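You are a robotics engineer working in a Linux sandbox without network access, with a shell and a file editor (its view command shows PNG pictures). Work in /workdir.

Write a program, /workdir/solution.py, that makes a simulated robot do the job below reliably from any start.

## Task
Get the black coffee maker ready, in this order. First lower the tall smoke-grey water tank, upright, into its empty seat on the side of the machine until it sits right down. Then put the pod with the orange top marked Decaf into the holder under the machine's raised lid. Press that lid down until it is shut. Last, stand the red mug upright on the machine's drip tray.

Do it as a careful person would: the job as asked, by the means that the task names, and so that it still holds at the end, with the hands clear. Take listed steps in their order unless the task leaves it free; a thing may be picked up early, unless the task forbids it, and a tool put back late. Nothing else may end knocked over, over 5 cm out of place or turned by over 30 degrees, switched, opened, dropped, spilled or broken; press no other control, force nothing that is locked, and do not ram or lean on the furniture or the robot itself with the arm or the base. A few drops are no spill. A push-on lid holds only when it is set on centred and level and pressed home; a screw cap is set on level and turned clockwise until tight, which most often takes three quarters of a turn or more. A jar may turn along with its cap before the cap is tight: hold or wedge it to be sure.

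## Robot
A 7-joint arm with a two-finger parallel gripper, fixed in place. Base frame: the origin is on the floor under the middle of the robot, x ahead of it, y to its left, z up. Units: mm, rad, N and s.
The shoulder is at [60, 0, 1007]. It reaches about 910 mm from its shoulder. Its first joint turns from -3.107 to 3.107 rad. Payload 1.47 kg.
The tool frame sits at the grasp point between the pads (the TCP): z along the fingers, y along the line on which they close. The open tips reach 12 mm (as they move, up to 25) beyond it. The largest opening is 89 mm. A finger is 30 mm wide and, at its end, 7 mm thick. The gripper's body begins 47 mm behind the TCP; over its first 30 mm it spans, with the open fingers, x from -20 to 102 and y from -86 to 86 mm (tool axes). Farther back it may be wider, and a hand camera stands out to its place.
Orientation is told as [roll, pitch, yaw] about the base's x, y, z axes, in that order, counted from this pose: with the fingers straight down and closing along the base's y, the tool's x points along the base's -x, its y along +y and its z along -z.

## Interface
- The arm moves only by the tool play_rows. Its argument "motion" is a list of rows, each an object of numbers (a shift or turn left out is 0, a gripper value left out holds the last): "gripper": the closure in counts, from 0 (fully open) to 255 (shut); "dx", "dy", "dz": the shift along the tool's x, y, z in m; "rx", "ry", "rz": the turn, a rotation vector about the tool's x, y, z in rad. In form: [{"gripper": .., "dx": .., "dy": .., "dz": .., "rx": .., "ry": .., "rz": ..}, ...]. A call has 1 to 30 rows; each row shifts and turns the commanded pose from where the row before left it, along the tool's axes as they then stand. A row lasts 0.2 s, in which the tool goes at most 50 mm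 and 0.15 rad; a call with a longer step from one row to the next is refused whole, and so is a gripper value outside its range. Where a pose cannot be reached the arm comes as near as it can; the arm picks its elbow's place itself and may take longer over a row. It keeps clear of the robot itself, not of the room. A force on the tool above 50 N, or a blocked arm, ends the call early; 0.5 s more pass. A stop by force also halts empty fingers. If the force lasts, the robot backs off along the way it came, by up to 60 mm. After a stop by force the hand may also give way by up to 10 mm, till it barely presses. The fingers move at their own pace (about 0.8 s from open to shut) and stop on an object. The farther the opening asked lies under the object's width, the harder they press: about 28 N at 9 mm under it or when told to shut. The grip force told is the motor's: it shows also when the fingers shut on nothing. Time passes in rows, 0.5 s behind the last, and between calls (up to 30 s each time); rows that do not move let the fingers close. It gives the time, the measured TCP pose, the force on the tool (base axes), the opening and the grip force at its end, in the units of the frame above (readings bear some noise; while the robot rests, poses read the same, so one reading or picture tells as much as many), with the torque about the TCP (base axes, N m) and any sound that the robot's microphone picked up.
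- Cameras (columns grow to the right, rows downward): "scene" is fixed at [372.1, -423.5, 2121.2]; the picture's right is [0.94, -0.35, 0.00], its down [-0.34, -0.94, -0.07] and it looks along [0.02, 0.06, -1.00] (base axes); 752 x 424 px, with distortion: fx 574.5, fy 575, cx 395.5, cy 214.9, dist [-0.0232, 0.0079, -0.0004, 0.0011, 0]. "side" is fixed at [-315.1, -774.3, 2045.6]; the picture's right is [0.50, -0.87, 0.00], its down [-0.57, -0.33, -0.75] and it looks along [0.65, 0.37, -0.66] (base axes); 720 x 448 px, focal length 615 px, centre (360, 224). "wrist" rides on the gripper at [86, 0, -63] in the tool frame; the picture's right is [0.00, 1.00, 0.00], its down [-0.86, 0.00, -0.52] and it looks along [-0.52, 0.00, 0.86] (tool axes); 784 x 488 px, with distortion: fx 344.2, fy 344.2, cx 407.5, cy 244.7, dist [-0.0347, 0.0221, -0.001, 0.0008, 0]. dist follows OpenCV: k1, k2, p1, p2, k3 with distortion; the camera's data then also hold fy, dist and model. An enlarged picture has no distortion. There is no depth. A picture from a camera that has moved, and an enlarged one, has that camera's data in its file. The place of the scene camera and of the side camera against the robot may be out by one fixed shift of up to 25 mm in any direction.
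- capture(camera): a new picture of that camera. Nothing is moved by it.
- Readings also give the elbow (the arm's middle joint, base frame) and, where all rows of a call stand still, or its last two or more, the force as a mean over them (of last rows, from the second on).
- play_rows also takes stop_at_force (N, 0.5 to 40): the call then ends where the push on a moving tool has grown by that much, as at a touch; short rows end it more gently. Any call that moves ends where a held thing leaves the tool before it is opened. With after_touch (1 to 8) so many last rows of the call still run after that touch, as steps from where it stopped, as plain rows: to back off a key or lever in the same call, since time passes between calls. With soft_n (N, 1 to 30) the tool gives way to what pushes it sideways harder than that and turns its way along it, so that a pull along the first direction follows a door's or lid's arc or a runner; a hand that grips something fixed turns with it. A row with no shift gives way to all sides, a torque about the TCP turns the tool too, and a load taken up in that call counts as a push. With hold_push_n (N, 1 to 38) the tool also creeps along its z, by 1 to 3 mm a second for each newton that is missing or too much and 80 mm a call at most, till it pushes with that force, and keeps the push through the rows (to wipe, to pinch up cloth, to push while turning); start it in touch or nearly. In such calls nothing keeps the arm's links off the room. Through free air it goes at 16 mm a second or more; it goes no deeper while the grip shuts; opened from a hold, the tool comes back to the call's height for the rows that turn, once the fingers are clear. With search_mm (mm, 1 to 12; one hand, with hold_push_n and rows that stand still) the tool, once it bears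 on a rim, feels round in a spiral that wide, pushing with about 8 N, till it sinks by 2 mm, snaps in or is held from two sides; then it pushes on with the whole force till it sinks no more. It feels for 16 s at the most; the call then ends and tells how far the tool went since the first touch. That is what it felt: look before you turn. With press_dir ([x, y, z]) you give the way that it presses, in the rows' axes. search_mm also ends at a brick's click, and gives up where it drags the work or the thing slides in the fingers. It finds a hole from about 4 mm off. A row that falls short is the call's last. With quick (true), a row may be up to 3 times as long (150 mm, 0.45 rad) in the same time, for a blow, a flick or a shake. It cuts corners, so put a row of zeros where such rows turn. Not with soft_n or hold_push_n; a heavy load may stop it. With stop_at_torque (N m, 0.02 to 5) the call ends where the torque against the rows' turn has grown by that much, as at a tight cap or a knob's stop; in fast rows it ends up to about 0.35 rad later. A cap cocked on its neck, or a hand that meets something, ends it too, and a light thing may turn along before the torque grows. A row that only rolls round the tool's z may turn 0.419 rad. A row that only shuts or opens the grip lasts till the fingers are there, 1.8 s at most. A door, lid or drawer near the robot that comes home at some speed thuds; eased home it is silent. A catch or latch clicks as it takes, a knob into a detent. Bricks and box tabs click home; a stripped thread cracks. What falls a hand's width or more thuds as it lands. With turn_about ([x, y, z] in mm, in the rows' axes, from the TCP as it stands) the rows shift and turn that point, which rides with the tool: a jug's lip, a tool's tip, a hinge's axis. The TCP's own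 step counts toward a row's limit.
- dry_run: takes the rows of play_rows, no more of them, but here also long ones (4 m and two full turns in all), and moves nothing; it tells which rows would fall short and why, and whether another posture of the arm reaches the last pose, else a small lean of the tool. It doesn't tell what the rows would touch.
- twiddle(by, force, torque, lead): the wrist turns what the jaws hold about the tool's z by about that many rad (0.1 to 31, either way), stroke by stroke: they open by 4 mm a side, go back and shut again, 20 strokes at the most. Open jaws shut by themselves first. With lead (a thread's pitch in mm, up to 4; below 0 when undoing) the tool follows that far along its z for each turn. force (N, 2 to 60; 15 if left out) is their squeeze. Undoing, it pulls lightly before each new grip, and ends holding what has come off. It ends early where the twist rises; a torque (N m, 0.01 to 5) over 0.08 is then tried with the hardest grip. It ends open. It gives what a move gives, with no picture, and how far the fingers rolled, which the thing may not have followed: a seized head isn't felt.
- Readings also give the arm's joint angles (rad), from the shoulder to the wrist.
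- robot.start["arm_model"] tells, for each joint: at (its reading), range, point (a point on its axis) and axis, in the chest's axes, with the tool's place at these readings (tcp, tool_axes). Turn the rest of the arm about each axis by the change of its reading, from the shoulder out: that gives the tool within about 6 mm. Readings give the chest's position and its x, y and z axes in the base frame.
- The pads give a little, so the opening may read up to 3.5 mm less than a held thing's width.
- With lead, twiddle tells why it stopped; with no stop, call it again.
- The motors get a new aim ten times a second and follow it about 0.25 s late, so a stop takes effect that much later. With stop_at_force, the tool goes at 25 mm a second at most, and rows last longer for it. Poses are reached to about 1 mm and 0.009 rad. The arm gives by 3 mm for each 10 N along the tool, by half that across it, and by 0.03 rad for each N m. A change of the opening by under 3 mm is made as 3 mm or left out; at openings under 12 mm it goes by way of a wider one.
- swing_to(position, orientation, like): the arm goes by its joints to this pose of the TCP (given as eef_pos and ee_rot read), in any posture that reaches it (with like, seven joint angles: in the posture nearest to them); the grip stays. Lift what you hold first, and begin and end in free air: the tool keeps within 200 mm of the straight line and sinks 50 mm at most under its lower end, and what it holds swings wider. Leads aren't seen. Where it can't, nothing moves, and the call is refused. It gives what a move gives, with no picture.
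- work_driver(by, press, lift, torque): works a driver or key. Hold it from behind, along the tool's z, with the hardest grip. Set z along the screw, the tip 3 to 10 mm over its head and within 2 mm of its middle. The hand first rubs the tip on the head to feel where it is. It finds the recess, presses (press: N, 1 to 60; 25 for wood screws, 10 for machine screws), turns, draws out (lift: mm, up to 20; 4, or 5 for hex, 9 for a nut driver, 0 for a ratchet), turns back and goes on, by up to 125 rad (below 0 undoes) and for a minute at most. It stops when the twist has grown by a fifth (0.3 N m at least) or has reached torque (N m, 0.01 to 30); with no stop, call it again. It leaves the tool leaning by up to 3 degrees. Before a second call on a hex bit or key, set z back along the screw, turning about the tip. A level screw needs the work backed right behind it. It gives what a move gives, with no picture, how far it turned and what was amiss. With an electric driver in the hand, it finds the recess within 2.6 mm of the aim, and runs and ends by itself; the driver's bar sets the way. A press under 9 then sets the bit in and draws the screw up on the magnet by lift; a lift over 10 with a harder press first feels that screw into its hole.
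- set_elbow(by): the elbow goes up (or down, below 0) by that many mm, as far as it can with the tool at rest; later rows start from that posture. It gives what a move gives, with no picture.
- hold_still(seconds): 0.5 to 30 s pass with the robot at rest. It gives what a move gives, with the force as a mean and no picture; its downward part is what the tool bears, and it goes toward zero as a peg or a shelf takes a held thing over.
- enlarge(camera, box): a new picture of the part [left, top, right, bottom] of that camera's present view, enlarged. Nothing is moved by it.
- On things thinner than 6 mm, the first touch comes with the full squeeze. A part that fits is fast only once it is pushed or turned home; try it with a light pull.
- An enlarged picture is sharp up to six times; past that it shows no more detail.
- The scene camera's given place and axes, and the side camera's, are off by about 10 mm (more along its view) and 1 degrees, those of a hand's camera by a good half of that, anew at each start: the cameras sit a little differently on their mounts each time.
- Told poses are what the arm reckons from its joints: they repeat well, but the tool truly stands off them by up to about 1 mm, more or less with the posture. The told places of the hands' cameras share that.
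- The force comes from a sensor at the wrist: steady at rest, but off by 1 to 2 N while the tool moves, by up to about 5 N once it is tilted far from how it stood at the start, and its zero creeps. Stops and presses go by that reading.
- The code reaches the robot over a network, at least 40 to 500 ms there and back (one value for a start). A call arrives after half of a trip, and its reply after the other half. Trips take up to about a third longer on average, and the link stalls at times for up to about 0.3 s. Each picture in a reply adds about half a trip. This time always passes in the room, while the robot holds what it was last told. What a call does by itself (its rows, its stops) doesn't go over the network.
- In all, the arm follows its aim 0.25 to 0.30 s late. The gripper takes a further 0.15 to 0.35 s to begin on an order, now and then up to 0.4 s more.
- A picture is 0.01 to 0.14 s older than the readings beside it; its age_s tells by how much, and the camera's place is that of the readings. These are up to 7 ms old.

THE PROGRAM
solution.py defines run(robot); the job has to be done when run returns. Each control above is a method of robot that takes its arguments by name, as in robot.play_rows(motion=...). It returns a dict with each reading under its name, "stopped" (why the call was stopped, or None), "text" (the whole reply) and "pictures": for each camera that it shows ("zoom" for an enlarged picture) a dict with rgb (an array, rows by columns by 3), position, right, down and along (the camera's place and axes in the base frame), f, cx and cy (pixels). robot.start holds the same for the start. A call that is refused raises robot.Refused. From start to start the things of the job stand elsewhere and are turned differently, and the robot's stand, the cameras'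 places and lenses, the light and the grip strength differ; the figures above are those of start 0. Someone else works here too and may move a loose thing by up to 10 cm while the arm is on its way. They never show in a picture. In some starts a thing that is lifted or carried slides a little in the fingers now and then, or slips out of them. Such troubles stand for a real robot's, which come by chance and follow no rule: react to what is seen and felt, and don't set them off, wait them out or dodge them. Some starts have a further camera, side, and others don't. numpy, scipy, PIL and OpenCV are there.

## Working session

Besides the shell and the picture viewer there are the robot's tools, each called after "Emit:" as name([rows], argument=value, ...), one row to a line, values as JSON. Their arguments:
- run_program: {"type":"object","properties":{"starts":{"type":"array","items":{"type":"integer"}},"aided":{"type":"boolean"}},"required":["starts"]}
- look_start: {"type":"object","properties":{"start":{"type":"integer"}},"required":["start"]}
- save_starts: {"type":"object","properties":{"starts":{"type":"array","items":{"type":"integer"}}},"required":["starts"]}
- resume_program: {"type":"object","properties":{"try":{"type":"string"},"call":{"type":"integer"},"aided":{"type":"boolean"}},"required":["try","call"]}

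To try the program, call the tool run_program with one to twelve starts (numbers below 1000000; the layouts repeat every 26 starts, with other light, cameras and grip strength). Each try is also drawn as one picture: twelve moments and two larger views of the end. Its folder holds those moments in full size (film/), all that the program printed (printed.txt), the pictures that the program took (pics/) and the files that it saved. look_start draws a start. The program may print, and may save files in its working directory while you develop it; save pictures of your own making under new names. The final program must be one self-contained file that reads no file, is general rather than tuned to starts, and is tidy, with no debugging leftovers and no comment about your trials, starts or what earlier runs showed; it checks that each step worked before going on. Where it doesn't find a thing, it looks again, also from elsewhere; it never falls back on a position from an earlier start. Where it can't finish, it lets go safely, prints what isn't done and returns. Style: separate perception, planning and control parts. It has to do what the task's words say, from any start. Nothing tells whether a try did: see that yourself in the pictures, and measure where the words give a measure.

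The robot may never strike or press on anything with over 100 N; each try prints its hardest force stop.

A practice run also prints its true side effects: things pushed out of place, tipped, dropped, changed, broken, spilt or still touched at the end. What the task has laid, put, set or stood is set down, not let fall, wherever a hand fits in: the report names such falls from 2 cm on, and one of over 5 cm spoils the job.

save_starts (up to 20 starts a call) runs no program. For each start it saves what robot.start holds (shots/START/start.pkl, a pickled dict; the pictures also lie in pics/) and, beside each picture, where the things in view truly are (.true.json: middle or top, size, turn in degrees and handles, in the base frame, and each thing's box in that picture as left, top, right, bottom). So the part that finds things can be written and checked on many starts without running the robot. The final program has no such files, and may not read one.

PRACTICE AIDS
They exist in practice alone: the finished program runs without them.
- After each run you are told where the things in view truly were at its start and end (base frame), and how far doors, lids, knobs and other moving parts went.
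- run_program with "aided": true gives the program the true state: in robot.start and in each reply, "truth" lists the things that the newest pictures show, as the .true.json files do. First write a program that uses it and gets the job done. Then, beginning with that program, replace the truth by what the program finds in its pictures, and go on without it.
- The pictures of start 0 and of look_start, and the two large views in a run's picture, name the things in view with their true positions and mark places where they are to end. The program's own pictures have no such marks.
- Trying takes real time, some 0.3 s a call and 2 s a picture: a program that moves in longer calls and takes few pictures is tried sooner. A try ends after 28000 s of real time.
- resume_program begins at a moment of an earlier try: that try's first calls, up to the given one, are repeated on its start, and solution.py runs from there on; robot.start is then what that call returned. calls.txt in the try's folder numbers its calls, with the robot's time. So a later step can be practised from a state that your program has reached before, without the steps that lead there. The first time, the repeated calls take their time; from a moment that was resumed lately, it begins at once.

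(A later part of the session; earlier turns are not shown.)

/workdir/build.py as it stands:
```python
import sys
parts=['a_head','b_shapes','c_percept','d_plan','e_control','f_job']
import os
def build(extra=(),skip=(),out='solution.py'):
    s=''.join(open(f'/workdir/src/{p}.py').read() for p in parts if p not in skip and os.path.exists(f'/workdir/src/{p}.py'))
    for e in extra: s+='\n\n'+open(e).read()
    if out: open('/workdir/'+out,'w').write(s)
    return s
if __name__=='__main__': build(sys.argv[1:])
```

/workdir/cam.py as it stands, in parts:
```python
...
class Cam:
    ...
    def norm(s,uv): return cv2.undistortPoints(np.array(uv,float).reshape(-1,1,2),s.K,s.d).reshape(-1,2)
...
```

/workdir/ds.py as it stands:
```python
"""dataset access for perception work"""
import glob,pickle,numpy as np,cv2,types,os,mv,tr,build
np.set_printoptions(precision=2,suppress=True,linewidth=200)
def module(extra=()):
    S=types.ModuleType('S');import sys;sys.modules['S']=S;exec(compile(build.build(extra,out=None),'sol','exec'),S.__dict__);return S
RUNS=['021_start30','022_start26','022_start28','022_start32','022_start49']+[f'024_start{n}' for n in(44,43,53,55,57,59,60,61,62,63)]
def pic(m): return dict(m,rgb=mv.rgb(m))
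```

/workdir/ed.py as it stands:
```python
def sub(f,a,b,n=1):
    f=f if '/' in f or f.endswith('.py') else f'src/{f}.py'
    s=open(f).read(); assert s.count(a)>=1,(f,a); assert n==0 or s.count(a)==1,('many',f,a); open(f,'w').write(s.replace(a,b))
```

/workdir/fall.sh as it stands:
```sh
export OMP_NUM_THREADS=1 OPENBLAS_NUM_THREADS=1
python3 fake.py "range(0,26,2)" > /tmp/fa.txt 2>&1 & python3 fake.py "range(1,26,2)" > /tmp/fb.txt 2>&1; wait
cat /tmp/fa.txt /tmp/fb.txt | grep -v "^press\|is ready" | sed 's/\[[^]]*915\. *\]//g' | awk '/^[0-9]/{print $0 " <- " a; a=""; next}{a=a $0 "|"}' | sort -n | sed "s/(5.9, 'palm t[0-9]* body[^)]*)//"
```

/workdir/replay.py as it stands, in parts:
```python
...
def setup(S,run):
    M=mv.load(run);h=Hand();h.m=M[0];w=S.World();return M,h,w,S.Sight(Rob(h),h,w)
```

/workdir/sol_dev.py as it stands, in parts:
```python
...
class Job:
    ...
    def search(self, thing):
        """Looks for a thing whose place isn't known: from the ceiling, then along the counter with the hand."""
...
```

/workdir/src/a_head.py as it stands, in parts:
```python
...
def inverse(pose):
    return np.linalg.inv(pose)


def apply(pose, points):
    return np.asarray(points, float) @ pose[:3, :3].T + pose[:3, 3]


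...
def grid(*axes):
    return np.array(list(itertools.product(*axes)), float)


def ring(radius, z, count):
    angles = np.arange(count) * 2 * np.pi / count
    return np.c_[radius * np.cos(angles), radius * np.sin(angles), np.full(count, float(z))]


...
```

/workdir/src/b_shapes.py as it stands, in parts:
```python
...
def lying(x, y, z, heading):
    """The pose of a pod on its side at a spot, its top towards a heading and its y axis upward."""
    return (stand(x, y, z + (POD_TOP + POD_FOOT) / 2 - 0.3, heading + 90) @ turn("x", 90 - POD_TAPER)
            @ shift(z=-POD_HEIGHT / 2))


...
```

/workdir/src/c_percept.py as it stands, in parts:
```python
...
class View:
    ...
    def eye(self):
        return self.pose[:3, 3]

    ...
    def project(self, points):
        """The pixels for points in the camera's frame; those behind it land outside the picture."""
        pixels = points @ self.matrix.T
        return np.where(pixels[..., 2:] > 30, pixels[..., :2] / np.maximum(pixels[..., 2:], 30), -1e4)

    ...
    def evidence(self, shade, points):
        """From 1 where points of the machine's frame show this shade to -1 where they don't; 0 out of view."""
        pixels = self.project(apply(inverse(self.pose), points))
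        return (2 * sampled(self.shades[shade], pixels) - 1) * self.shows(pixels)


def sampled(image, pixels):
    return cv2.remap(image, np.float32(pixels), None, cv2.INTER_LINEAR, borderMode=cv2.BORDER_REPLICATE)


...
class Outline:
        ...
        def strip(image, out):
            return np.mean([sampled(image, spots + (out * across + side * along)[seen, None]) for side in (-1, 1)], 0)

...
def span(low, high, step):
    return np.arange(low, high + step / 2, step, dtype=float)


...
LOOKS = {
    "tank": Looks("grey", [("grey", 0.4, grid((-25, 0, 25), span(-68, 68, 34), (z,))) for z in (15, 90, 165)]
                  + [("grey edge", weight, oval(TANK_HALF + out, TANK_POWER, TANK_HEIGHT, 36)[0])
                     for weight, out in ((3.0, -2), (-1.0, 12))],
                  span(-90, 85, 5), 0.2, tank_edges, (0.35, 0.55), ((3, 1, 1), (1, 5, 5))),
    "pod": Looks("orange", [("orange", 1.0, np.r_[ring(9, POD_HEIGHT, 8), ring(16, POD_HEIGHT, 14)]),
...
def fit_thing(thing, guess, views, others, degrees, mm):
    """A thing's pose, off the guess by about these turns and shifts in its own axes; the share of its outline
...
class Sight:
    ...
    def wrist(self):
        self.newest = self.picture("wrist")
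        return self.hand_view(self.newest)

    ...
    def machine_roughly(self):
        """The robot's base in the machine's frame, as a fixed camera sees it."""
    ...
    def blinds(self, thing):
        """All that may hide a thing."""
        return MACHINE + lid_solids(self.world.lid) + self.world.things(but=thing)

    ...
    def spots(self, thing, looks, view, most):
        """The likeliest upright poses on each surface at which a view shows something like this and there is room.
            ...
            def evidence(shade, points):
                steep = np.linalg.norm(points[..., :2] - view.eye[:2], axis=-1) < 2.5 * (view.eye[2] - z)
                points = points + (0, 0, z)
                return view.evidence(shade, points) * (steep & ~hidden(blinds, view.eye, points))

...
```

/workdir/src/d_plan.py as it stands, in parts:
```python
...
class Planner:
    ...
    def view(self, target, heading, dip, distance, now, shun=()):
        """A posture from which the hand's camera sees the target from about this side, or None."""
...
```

```bash
cd /workdir && export OMP_NUM_THREADS=1; cat > r10.py <<'EOF'
import ds,mv,numpy as np,replay,sys,cv2
np.set_printoptions(precision=1,suppress=True,linewidth=200)
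S=ds.module()
M,h,w,s=replay.setup(S,'037_start141');h.m=M[0];s.machine_roughly()
for i in (8,9,14):
    m=M[i];h.m=m;h.base=m['base'];w.poses=dict(m['W']);w.lid=m['lid']
    s.cameras['wrist'].base=m['base'];s.cameras['wrist'].error=m['err'];v=s.wrist()
    g=S.lying(7,-44,935,-27)
    p,sh,c=S.fit_thing(S.POD,g,[v],s.blinds(S.POD),(0,9,0),(6,1,5))
    print(i,v.eye,sh,c,'ratio',np.linalg.norm(v.eye[:2]-(7,-44))/(v.eye[2]-935))
    pts=S.apply(p,S.grid((-8,-4,0,4,8),(14,),S.span(6,30,4)))[None]
    px=v.project(S.apply(S.inverse(v.pose),pts));print(S.sampled(v.rgb,px)[0,::4].round().tolist(),v.evidence('white',pts).mean())
    print([q[:3,3] for q in s.spots(S.POD,S.LOOKS['lying pod'],v,2)])
EOF
python3 r10.py
```

```text
8 [ 211.5 -160.2 1029.7] 0.9538461538461539 62 ratio 2.482184923005439
[[266.0, 194.0, 143.0], [190.0, 86.0, 37.0], [190.0, 82.0, 35.0], [200.0, 86.0, 39.0], [190.0, 87.0, 47.0], [263.0, 221.0, 200.0], [188.0, 98.0, 61.0], [192.0, 102.0, 56.0], [195.0, 89.0, 48.0]] -0.97326964
[array([ 44., -62., 935.]), array([ 16., -58., 935.])]
9 [ 174.1 -136.2  999.4] 0.9868421052631579 75 ratio 2.9632889593701557
[[192.0, 81.0, 37.0], [194.0, 82.0, 40.0], [195.0, 83.0, 41.0], [195.0, 84.0, 41.0], [269.0, 243.0, 225.0], [274.0, 254.0, 238.0], [223.0, 170.0, 145.0], [265.0, 253.0, 238.0], [266.0, 250.0, 236.0]] -0.43693784
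[array([ 48., -62., 935.])]
14 [-224.1 -111.8 1118.6] 0.453125 29 ratio 1.3121639173078294
[[222.0, 215.0, 196.0], [225.0, 218.0, 199.0], [210.0, 202.0, 181.0], [219.0, 211.0, 189.0], [194.0, 185.0, 164.0], [204.0, 194.0, 173.0], [184.0, 173.0, 152.0], [159.0, 147.0, 125.0], [167.0, 156.0, 134.0]] 0.5755431
[array([  88., -193.,  915.]), array([ 188., -185.,  915.]), array([ 24., -54., 935.]), array([ -4., -58., 935.])]
```

```bash
cd /workdir && export OMP_NUM_THREADS=1; cat > x.py <<'EOF'
from ed import sub
sub('c_percept','''    """Tells whether the upper side of a lying pod's cup mostly shows white."""
    return view.evidence("white", apply(pose, grid((-8, -4, 0, 4, 8), (14,), span(6, 30, 4)))[None]).mean() > 0.12
''','''    """Tells whether the cup of a pod at this pose mostly shows white."""
    points = apply(pose, np.concatenate([ring(11, z, 10) for z in (6, 16, 26)]))
    return view.evidence("white", points[None]).mean() > 0.12
''')
EOF
PYTHONPATH=$PYTHONPATH:/workdir python3 x.py; awk 'length>120' src/*.py; python3 build.py dev.py
```

```text
(no output)
```

Emit:
resume_program(try="036_start141", call=123)

```text
start 141: the program ran to its end; ended at 426 s after 178 calls; force stops 0; side effects: none; picture: runs/038_start141/film.png
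truly, at the start (base frame, mm): water tank middle [320.0, 390.0, 1040.0], turned 0.0 degrees; water tank seat top [312.0, 622.0, 935.0], turned 0.0 degrees; coffee pod middle [591.0, 304.0, 936.0], turned 90.0 degrees; pod holder top [430.0, 465.0, 1130.0], turned 0.0 degrees; pod lid middle [430.0, 487.0, 1240.0], turned to 61.9 degrees (shut 0.0, open 75.0); mug middle [717.0, 406.0, 963.0], turned -72.0 degrees
truly, at the end (base frame, mm): water tank middle [312.0, 622.0, 1060.0], turned 0.0 degrees; coffee pod middle [432.0, 464.0, 1151.0], turned 14.0 degrees; pod lid middle [430.0, 461.0, 1189.0], turned to -0.0 degrees (shut 0.0, open 75.0); mug middle [430.0, 441.0, 983.0], turned -90.0 degrees; drip tray top [430.0, 465.0, 935.0], turned 0.0 degrees; pod coffee maker middle [390.0, 555.0, 1062.0], turned 0.0 degrees; small cup button middle [395.0, 605.0, 1212.0], slid to -0.0 (shut 0.0, open 2.0); large cup button middle [465.0, 605.0, 1212.0], slid to -0.0 (shut 0.0, open 2.0); coffee drawer middle [508.0, 547.0, 779.0], slid to 0.0 (shut 0.0, open 444.0); coffee pod middle [687.0, 574.0, 940.0], turned 90.0 degrees; coffee maker power button middle [430.0, 665.0, 1212.0], slid to -0.0 (shut 0.0, open 2.0); coffee pod box middle [637.0, 625.0, 1035.0], turned 90.0 degrees; coffee pod middle [633.0, 625.0, 940.0], turned -110.0 degrees
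truly, parts that move: pod lid turns from 0 (shut) to 75 (open) degrees: 61.9 at the start, -0 to 61.9 on the way, -0 at the end; small cup button slides from 0 (shut) to 2 (open) mm: -0 at the start, -0 to -0 on the way, -0 at the end; large cup button slides from 0 (shut) to 2 (open) mm: -0 at the start, -0 to -0 on the way, -0 at the end; coffee maker power button slides from 0 (shut) to 2 (open) mm: -0 at the start, -0 to -0 on the way, -0 at the end; coffee drawer slides from 0 (shut) to 444 (open) mm: 0 at the start, 0 to 0 on the way, 0 at the end; chip clip jaw turns from 0 (shut) to 24 (open) degrees: -0 at the start, -0 to -0 on the way, -0 at the end; radio power button slides from 0 (shut) to 2 (open) mm: -0 at the start, -0 to -0 on the way, -0 at the end; disc tray slides from 0 (shut) to 135 (open) mm: 0 at the start, 0 to 0 on the way, 0 at the end
pod:*top c11 h137 d51 [-12.1 -34.8 952.3]
pod:top c8 h90 d21 [ 160. -140.  915.]
mug:*brim c7 h82 d45 [281.1 -41.5 915. ]
  t339.4 pic32 check_place mug None
The mug is not where it was; looking again.
mug:*brim c7 h65 d45 [ 314.1 -105.   915. ]
mug:handle c5 h70 d30 [   0.1 -134.9  915. ]
  t413.6 pic54 slid mug [ 0.2 -1.6 -2.7] 1.4 at [  0.6  -6.4 938.2]
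The coffee maker is ready.
```

View /workdir/runs/038_start141/film.png

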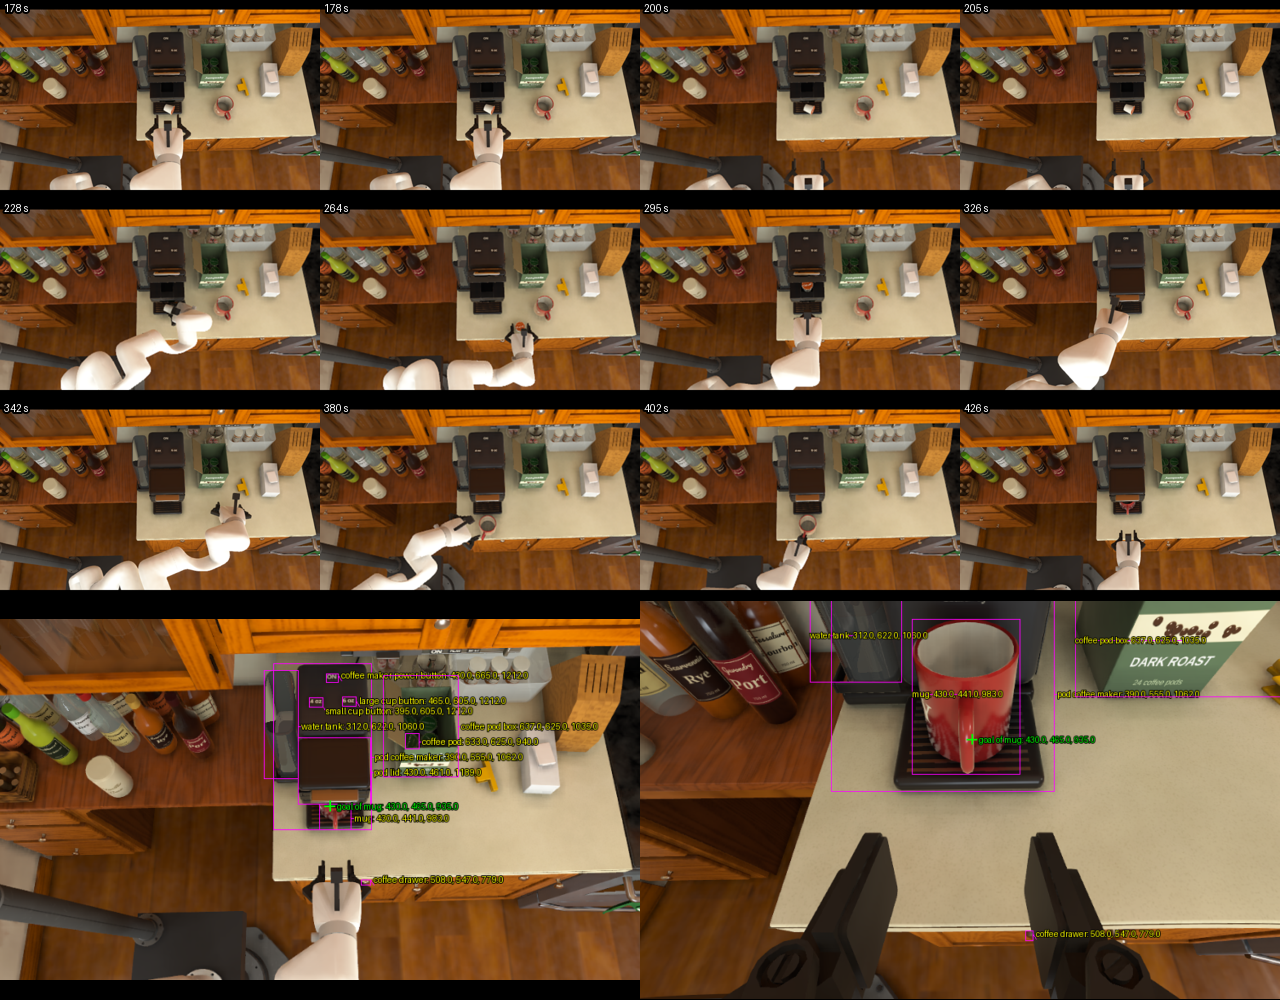

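```bash
cd /workdir && timeout 570 bash fall.sh | cut -c1-170
```

```text
0 (5.1, 'palm t73 body lid62 w22 [-150.  147. 1181.]') 107 181 swings 9 <- tank:wall c8 h90 d40|pod:top c11 h81 d18|mug:handle c5 h45 d30|
1 (5.1, 'palm t48 body lid62 w22 [-150.  147. 1181.]') 102 168 swings 10 <- tank:wall c8 h90 d40|pod:top c8 h89 d21|mug:body c6 h75 d8|
2 (5.1, 'palm t44 body lid62 w22 [-150.  147. 1181.]') 115 174 swings 1 <- tank:wall c9 h90 d40|pod:top c7 h82 d21|mug:*brim c8 h60 d12|mug:handle c4 h45 d30|
3 (5.1, 'palm t44 body lid62 w22 [-150.  147. 1181.]') 91 148 swings 0 <- tank:wall c9 h90 d40|pod:top c8 h66 d21|mug:body c6 h79 d8|
4 (5.1, 'palm t50 body lid62 w22 [-150.  147. 1181.]') 118 188 swings 4 <- tank:wall c8 h90 d40|pod:top c7 h79 d21|mug:*bar c15 h3 d25|mug:handle c4 h45 d30|
5 (5.1, 'palm t144 mug lid0 w89 [  87. -140.  971.]') 113 183 swings 0 <- tank:wall c8 h90 d40|pod:top c8 h79 d21|mug:*body c4 h44 d14|mug:body c5 h75 d8|
6 (5.1, 'palm t62 body lid62 w22 [-151.  147. 1181.]') 99 169 swings 0 <- tank:wall c14 h1 d40|pod:top c9 h48 d21|mug:body c6 h67 d8|
7 (5.1, 'palm t62 body lid62 w22 [-150.  147. 1181.]') 101 170 swings 3 <- tank:wall c8 h90 d40|pod:top c8 h88 d21|mug:body c5 h79 d8|
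8 (5.1, 'palm t59 body lid62 w22 [-150.  147. 1181.]') 99 163 swings 2 <- tank:wall c8 h90 d40|pod:top c8 h87 d21|mug:handle c5 h62 d30|
9 (5.1, 'palm t50 body lid62 w22 [-151.  147. 1181.]') 104 166 swings 9 <- tank:wall c14 h90 d40|pod:top c9 h109 d21|mug:handle c5 h80 d30|
10 (5.1, 'palm t52 body lid62 w22 [-150.  147. 1181.]') 95 156 swings 2 <- tank:wall c8 h90 d40|pod:top c8 h83 d21|mug:body c6 h46 d8|
11 (5.1, 'palm t61 body lid62 w22 [-150.  147. 1181.]') 122 196 swings 5 <- tank:wall c8 h90 d40|pod:top c8 h90 d21|mug:*brim c6 h78 d45|mug:handle c5 h60 d30|
12 (5.1, 'palm t47 body lid62 w22 [-150.  147. 1181.]') 92 148 swings 0 <- tank:wall c8 h90 d40|pod:top c8 h80 d18|mug:body c9 h80 d8|
13 (5.1, 'palm t50 body lid62 w22 [-150.  147. 1181.]') 93 157 swings 0 <- tank:wall c8 h90 d40|pod:top c8 h82 d21|mug:body c6 h67 d8|
14 (5.1, 'palm t48 body lid62 w22 [-150.  147. 1181.]') 94 156 swings 2 <- tank:wall c8 h90 d40|pod:top c8 h95 d21|mug:body c6 h105 d8|
15 (5.1, 'palm t50 body lid62 w22 [-150.  147. 1181.]') 129 207 swings 5 <- tank:wall c8 h90 d40|pod:top c8 h64 d21|mug:*brim c9 h70 d25|mug:handle c6 h45 d20|
16 (5.1, 'palm t61 body lid62 w22 [-150.  147. 1181.]') 102 170 swings 5 <- tank:wall c8 h90 d40|pod:top c8 h88 d21|mug:handle c5 h85 d30|
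17 (5.1, 'palm t70 body lid62 w22 [-151.  147. 1181.]') 147 236 swings 9 <- tank:wall c11 h-8 d40|pod:*top c5 h41 d65|pod:top c8 h90 d21|mug:*brim c5 h14 d45|mug:handle c
18 (5.1, 'palm t81 body lid62 w22 [-151.  147. 1181.]') 116 195 swings 15 <- tank:wall c20 h-6 d40|pod:top c9 h76 d21|mug:body c6 h67 d8|
19 (5.1, 'palm t50 body lid62 w22 [-150.  147. 1181.]') 113 183 swings 0 <- tank:wall c8 h90 d40|pod:top c8 h70 d21|mug:*brim c10 h29 d12|mug:handle c4 h45 d30|
20 (5.1, 'palm t55 body lid62 w22 [-150.  147. 1181.]') 100 163 swings 4 <- tank:wall c8 h90 d40|pod:top c8 h89 d21|mug:handle c5 h58 d30|
21 (5.1, 'palm t48 body lid62 w22 [-150.  147. 1181.]') 93 159 swings 0 <- tank:wall c8 h90 d40|pod:top c8 h83 d21|mug:body c6 h100 d8|
22 (5.1, 'palm t49 body lid62 w22 [-150.  147. 1181.]') 95 157 swings 0 <- tank:wall c7 h90 d40|pod:top c8 h77 d21|mug:body c5 h69 d8|
23 (5.1, 'palm t44 body lid62 w22 [-150.  147. 1181.]') 134 209 swings 4 <- tank:wall c9 h90 d40|pod:top c14 h39 d21|mug:*brim c12 h43 d12|mug:*brim c6 h90 d45|mug:handle
24 (5.1, 'palm t58 body lid62 w22 [-150.  147. 1181.]') 103 171 swings 5 <- tank:wall c8 h90 d40|pod:top c8 h83 d21|mug:body c6 h60 d8|
25 (5.1, 'palm t58 body lid62 w22 [-150.  147. 1181.]') 128 202 swings 9 <- tank:wall c8 h90 d40|pod:top c8 h91 d18|mug:*brim c5 h66 d45|mug:handle c5 h75 d30|
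```

```bash
cd /workdir && rm -rf src_bak6 && cp -r src src_bak6 && python3 build.py && cat build.py && python3 - <<'EOF'
import ast,re,collections
src=open('solution.py').read();t=ast.parse(src)
names=collections.Counter(re.findall(r'[A-Za-z_][A-Za-z_0-9]*',re.sub(r'""".*?"""','',src,flags=re.S)))
defs=[]
for n in ast.walk(t):
    if isinstance(n,(ast.FunctionDef,ast.ClassDef)): defs.append(n.name)
    elif isinstance(n,ast.Name) and isinstance(n.ctx,ast.Store): defs.append(n.id)
    elif isinstance(n,ast.Attribute) and isinstance(n.ctx,ast.Store): defs.append(n.attr)
    elif isinstance(n,ast.alias): defs.append(n.asname or n.name)
    elif isinstance(n,ast.arg): defs.append(n.arg)
print('once:',sorted({d for d in defs if names[d]<2}))
# unused locals/args per function
for f in ast.walk(t):
    if isinstance(f,ast.FunctionDef):
        st={n.id for n in ast.walk(f) if isinstance(n,ast.Name) and isinstance(n.ctx,ast.Store)}|{a.arg for a in f.args.args}
        ld={n.id for n in ast.walk(f) if isinstance(n,ast.Name) and isinstance(n.ctx,ast.Load)}
        u=st-ld-{'_','self'}
        if u: print(f.name,u)
print(len(src.splitlines()),'lines; max',max(map(len,src.splitlines())))
print([l for l in src.splitlines() if '#' in l and not l.strip().startswith('# ==')])
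print([l.strip() for l in src.splitlines() if re.search(r'\b(open\(|print\(|truth|pickle|time\.)',l)])
EOF
sed -n 300,322p src/c_percept.py
```

```text
import sys
parts=['a_head','b_shapes','c_percept','d_plan','e_control','f_job']
import os
def build(extra=(),skip=(),out='solution.py'):
    s=''.join(open(f'/workdir/src/{p}.py').read() for p in parts if p not in skip and os.path.exists(f'/workdir/src/{p}.py'))
    for e in extra: s+='\n\n'+open(e).read()
    if out: open('/workdir/'+out,'w').write(s)
    return s
if __name__=='__main__': build(sys.argv[1:])
once: ['__getitem__']
scan {'score'}
pod_edges {'eye'}
2075 lines; max 120
['# Geometry', '# Shapes: the machine and what stands round it, the things of the job, and the robot', '# Perception', '    # The machine', '    # The loose things', '# Planning', '    # Postures', '    # Views', '    # The lid', '    # Transfers', '# Control', '# The job', '    # Getting about and looking', '    # Moving things', '    # The lid']
['print("The coffee maker is ready.")', 'print(f"Stopped: {reason}. Not done: " + "; ".join(text for text, _ in steps) + ".")', 'print(f"{error}; looking again.")', 'print("The hand could not be drawn back.")']
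        return inverse(view.told @ twist(values[:6])) @ view.tool

    parts = finger_solids(view.opening)
    edges = silhouette(without(parts, "root"), [], inverse(frame(values))[:3, 3], 1.0)
    x, _, z = edges.points.T
    return [Outline(view, edges[z > np.where(x > 0, -3, -20)], "black", frame)]


def level_edges(half, power, z, step, inner=False):
    points, normals = oval(half, power, z, int(np.pi * np.sum(half) / step) + 8)
    return Edges(points, np.cross((0, 0, 1), normals), -normals if inner else normals)


def vessel_edges(half, power, height, eye, step):
    """For an upright vessel: its rim's far side and near side, the near side of its foot, and its two flanks."""
    rim, foot = (level_edges(half, power, z, step) for z in (height, 0))
    near = ((eye - rim.points) * rim.outward).sum(1) > 0
    grazed = foot[near != np.roll(near, 1)]
    grazed.along = np.cross(grazed.outward, grazed.along)
    sides = joined([grazed.moved(shift(z=z)) for z in np.arange(10, height - 10, 2 * step)])
    return rim[~near], rim[near], foot[near], sides
```

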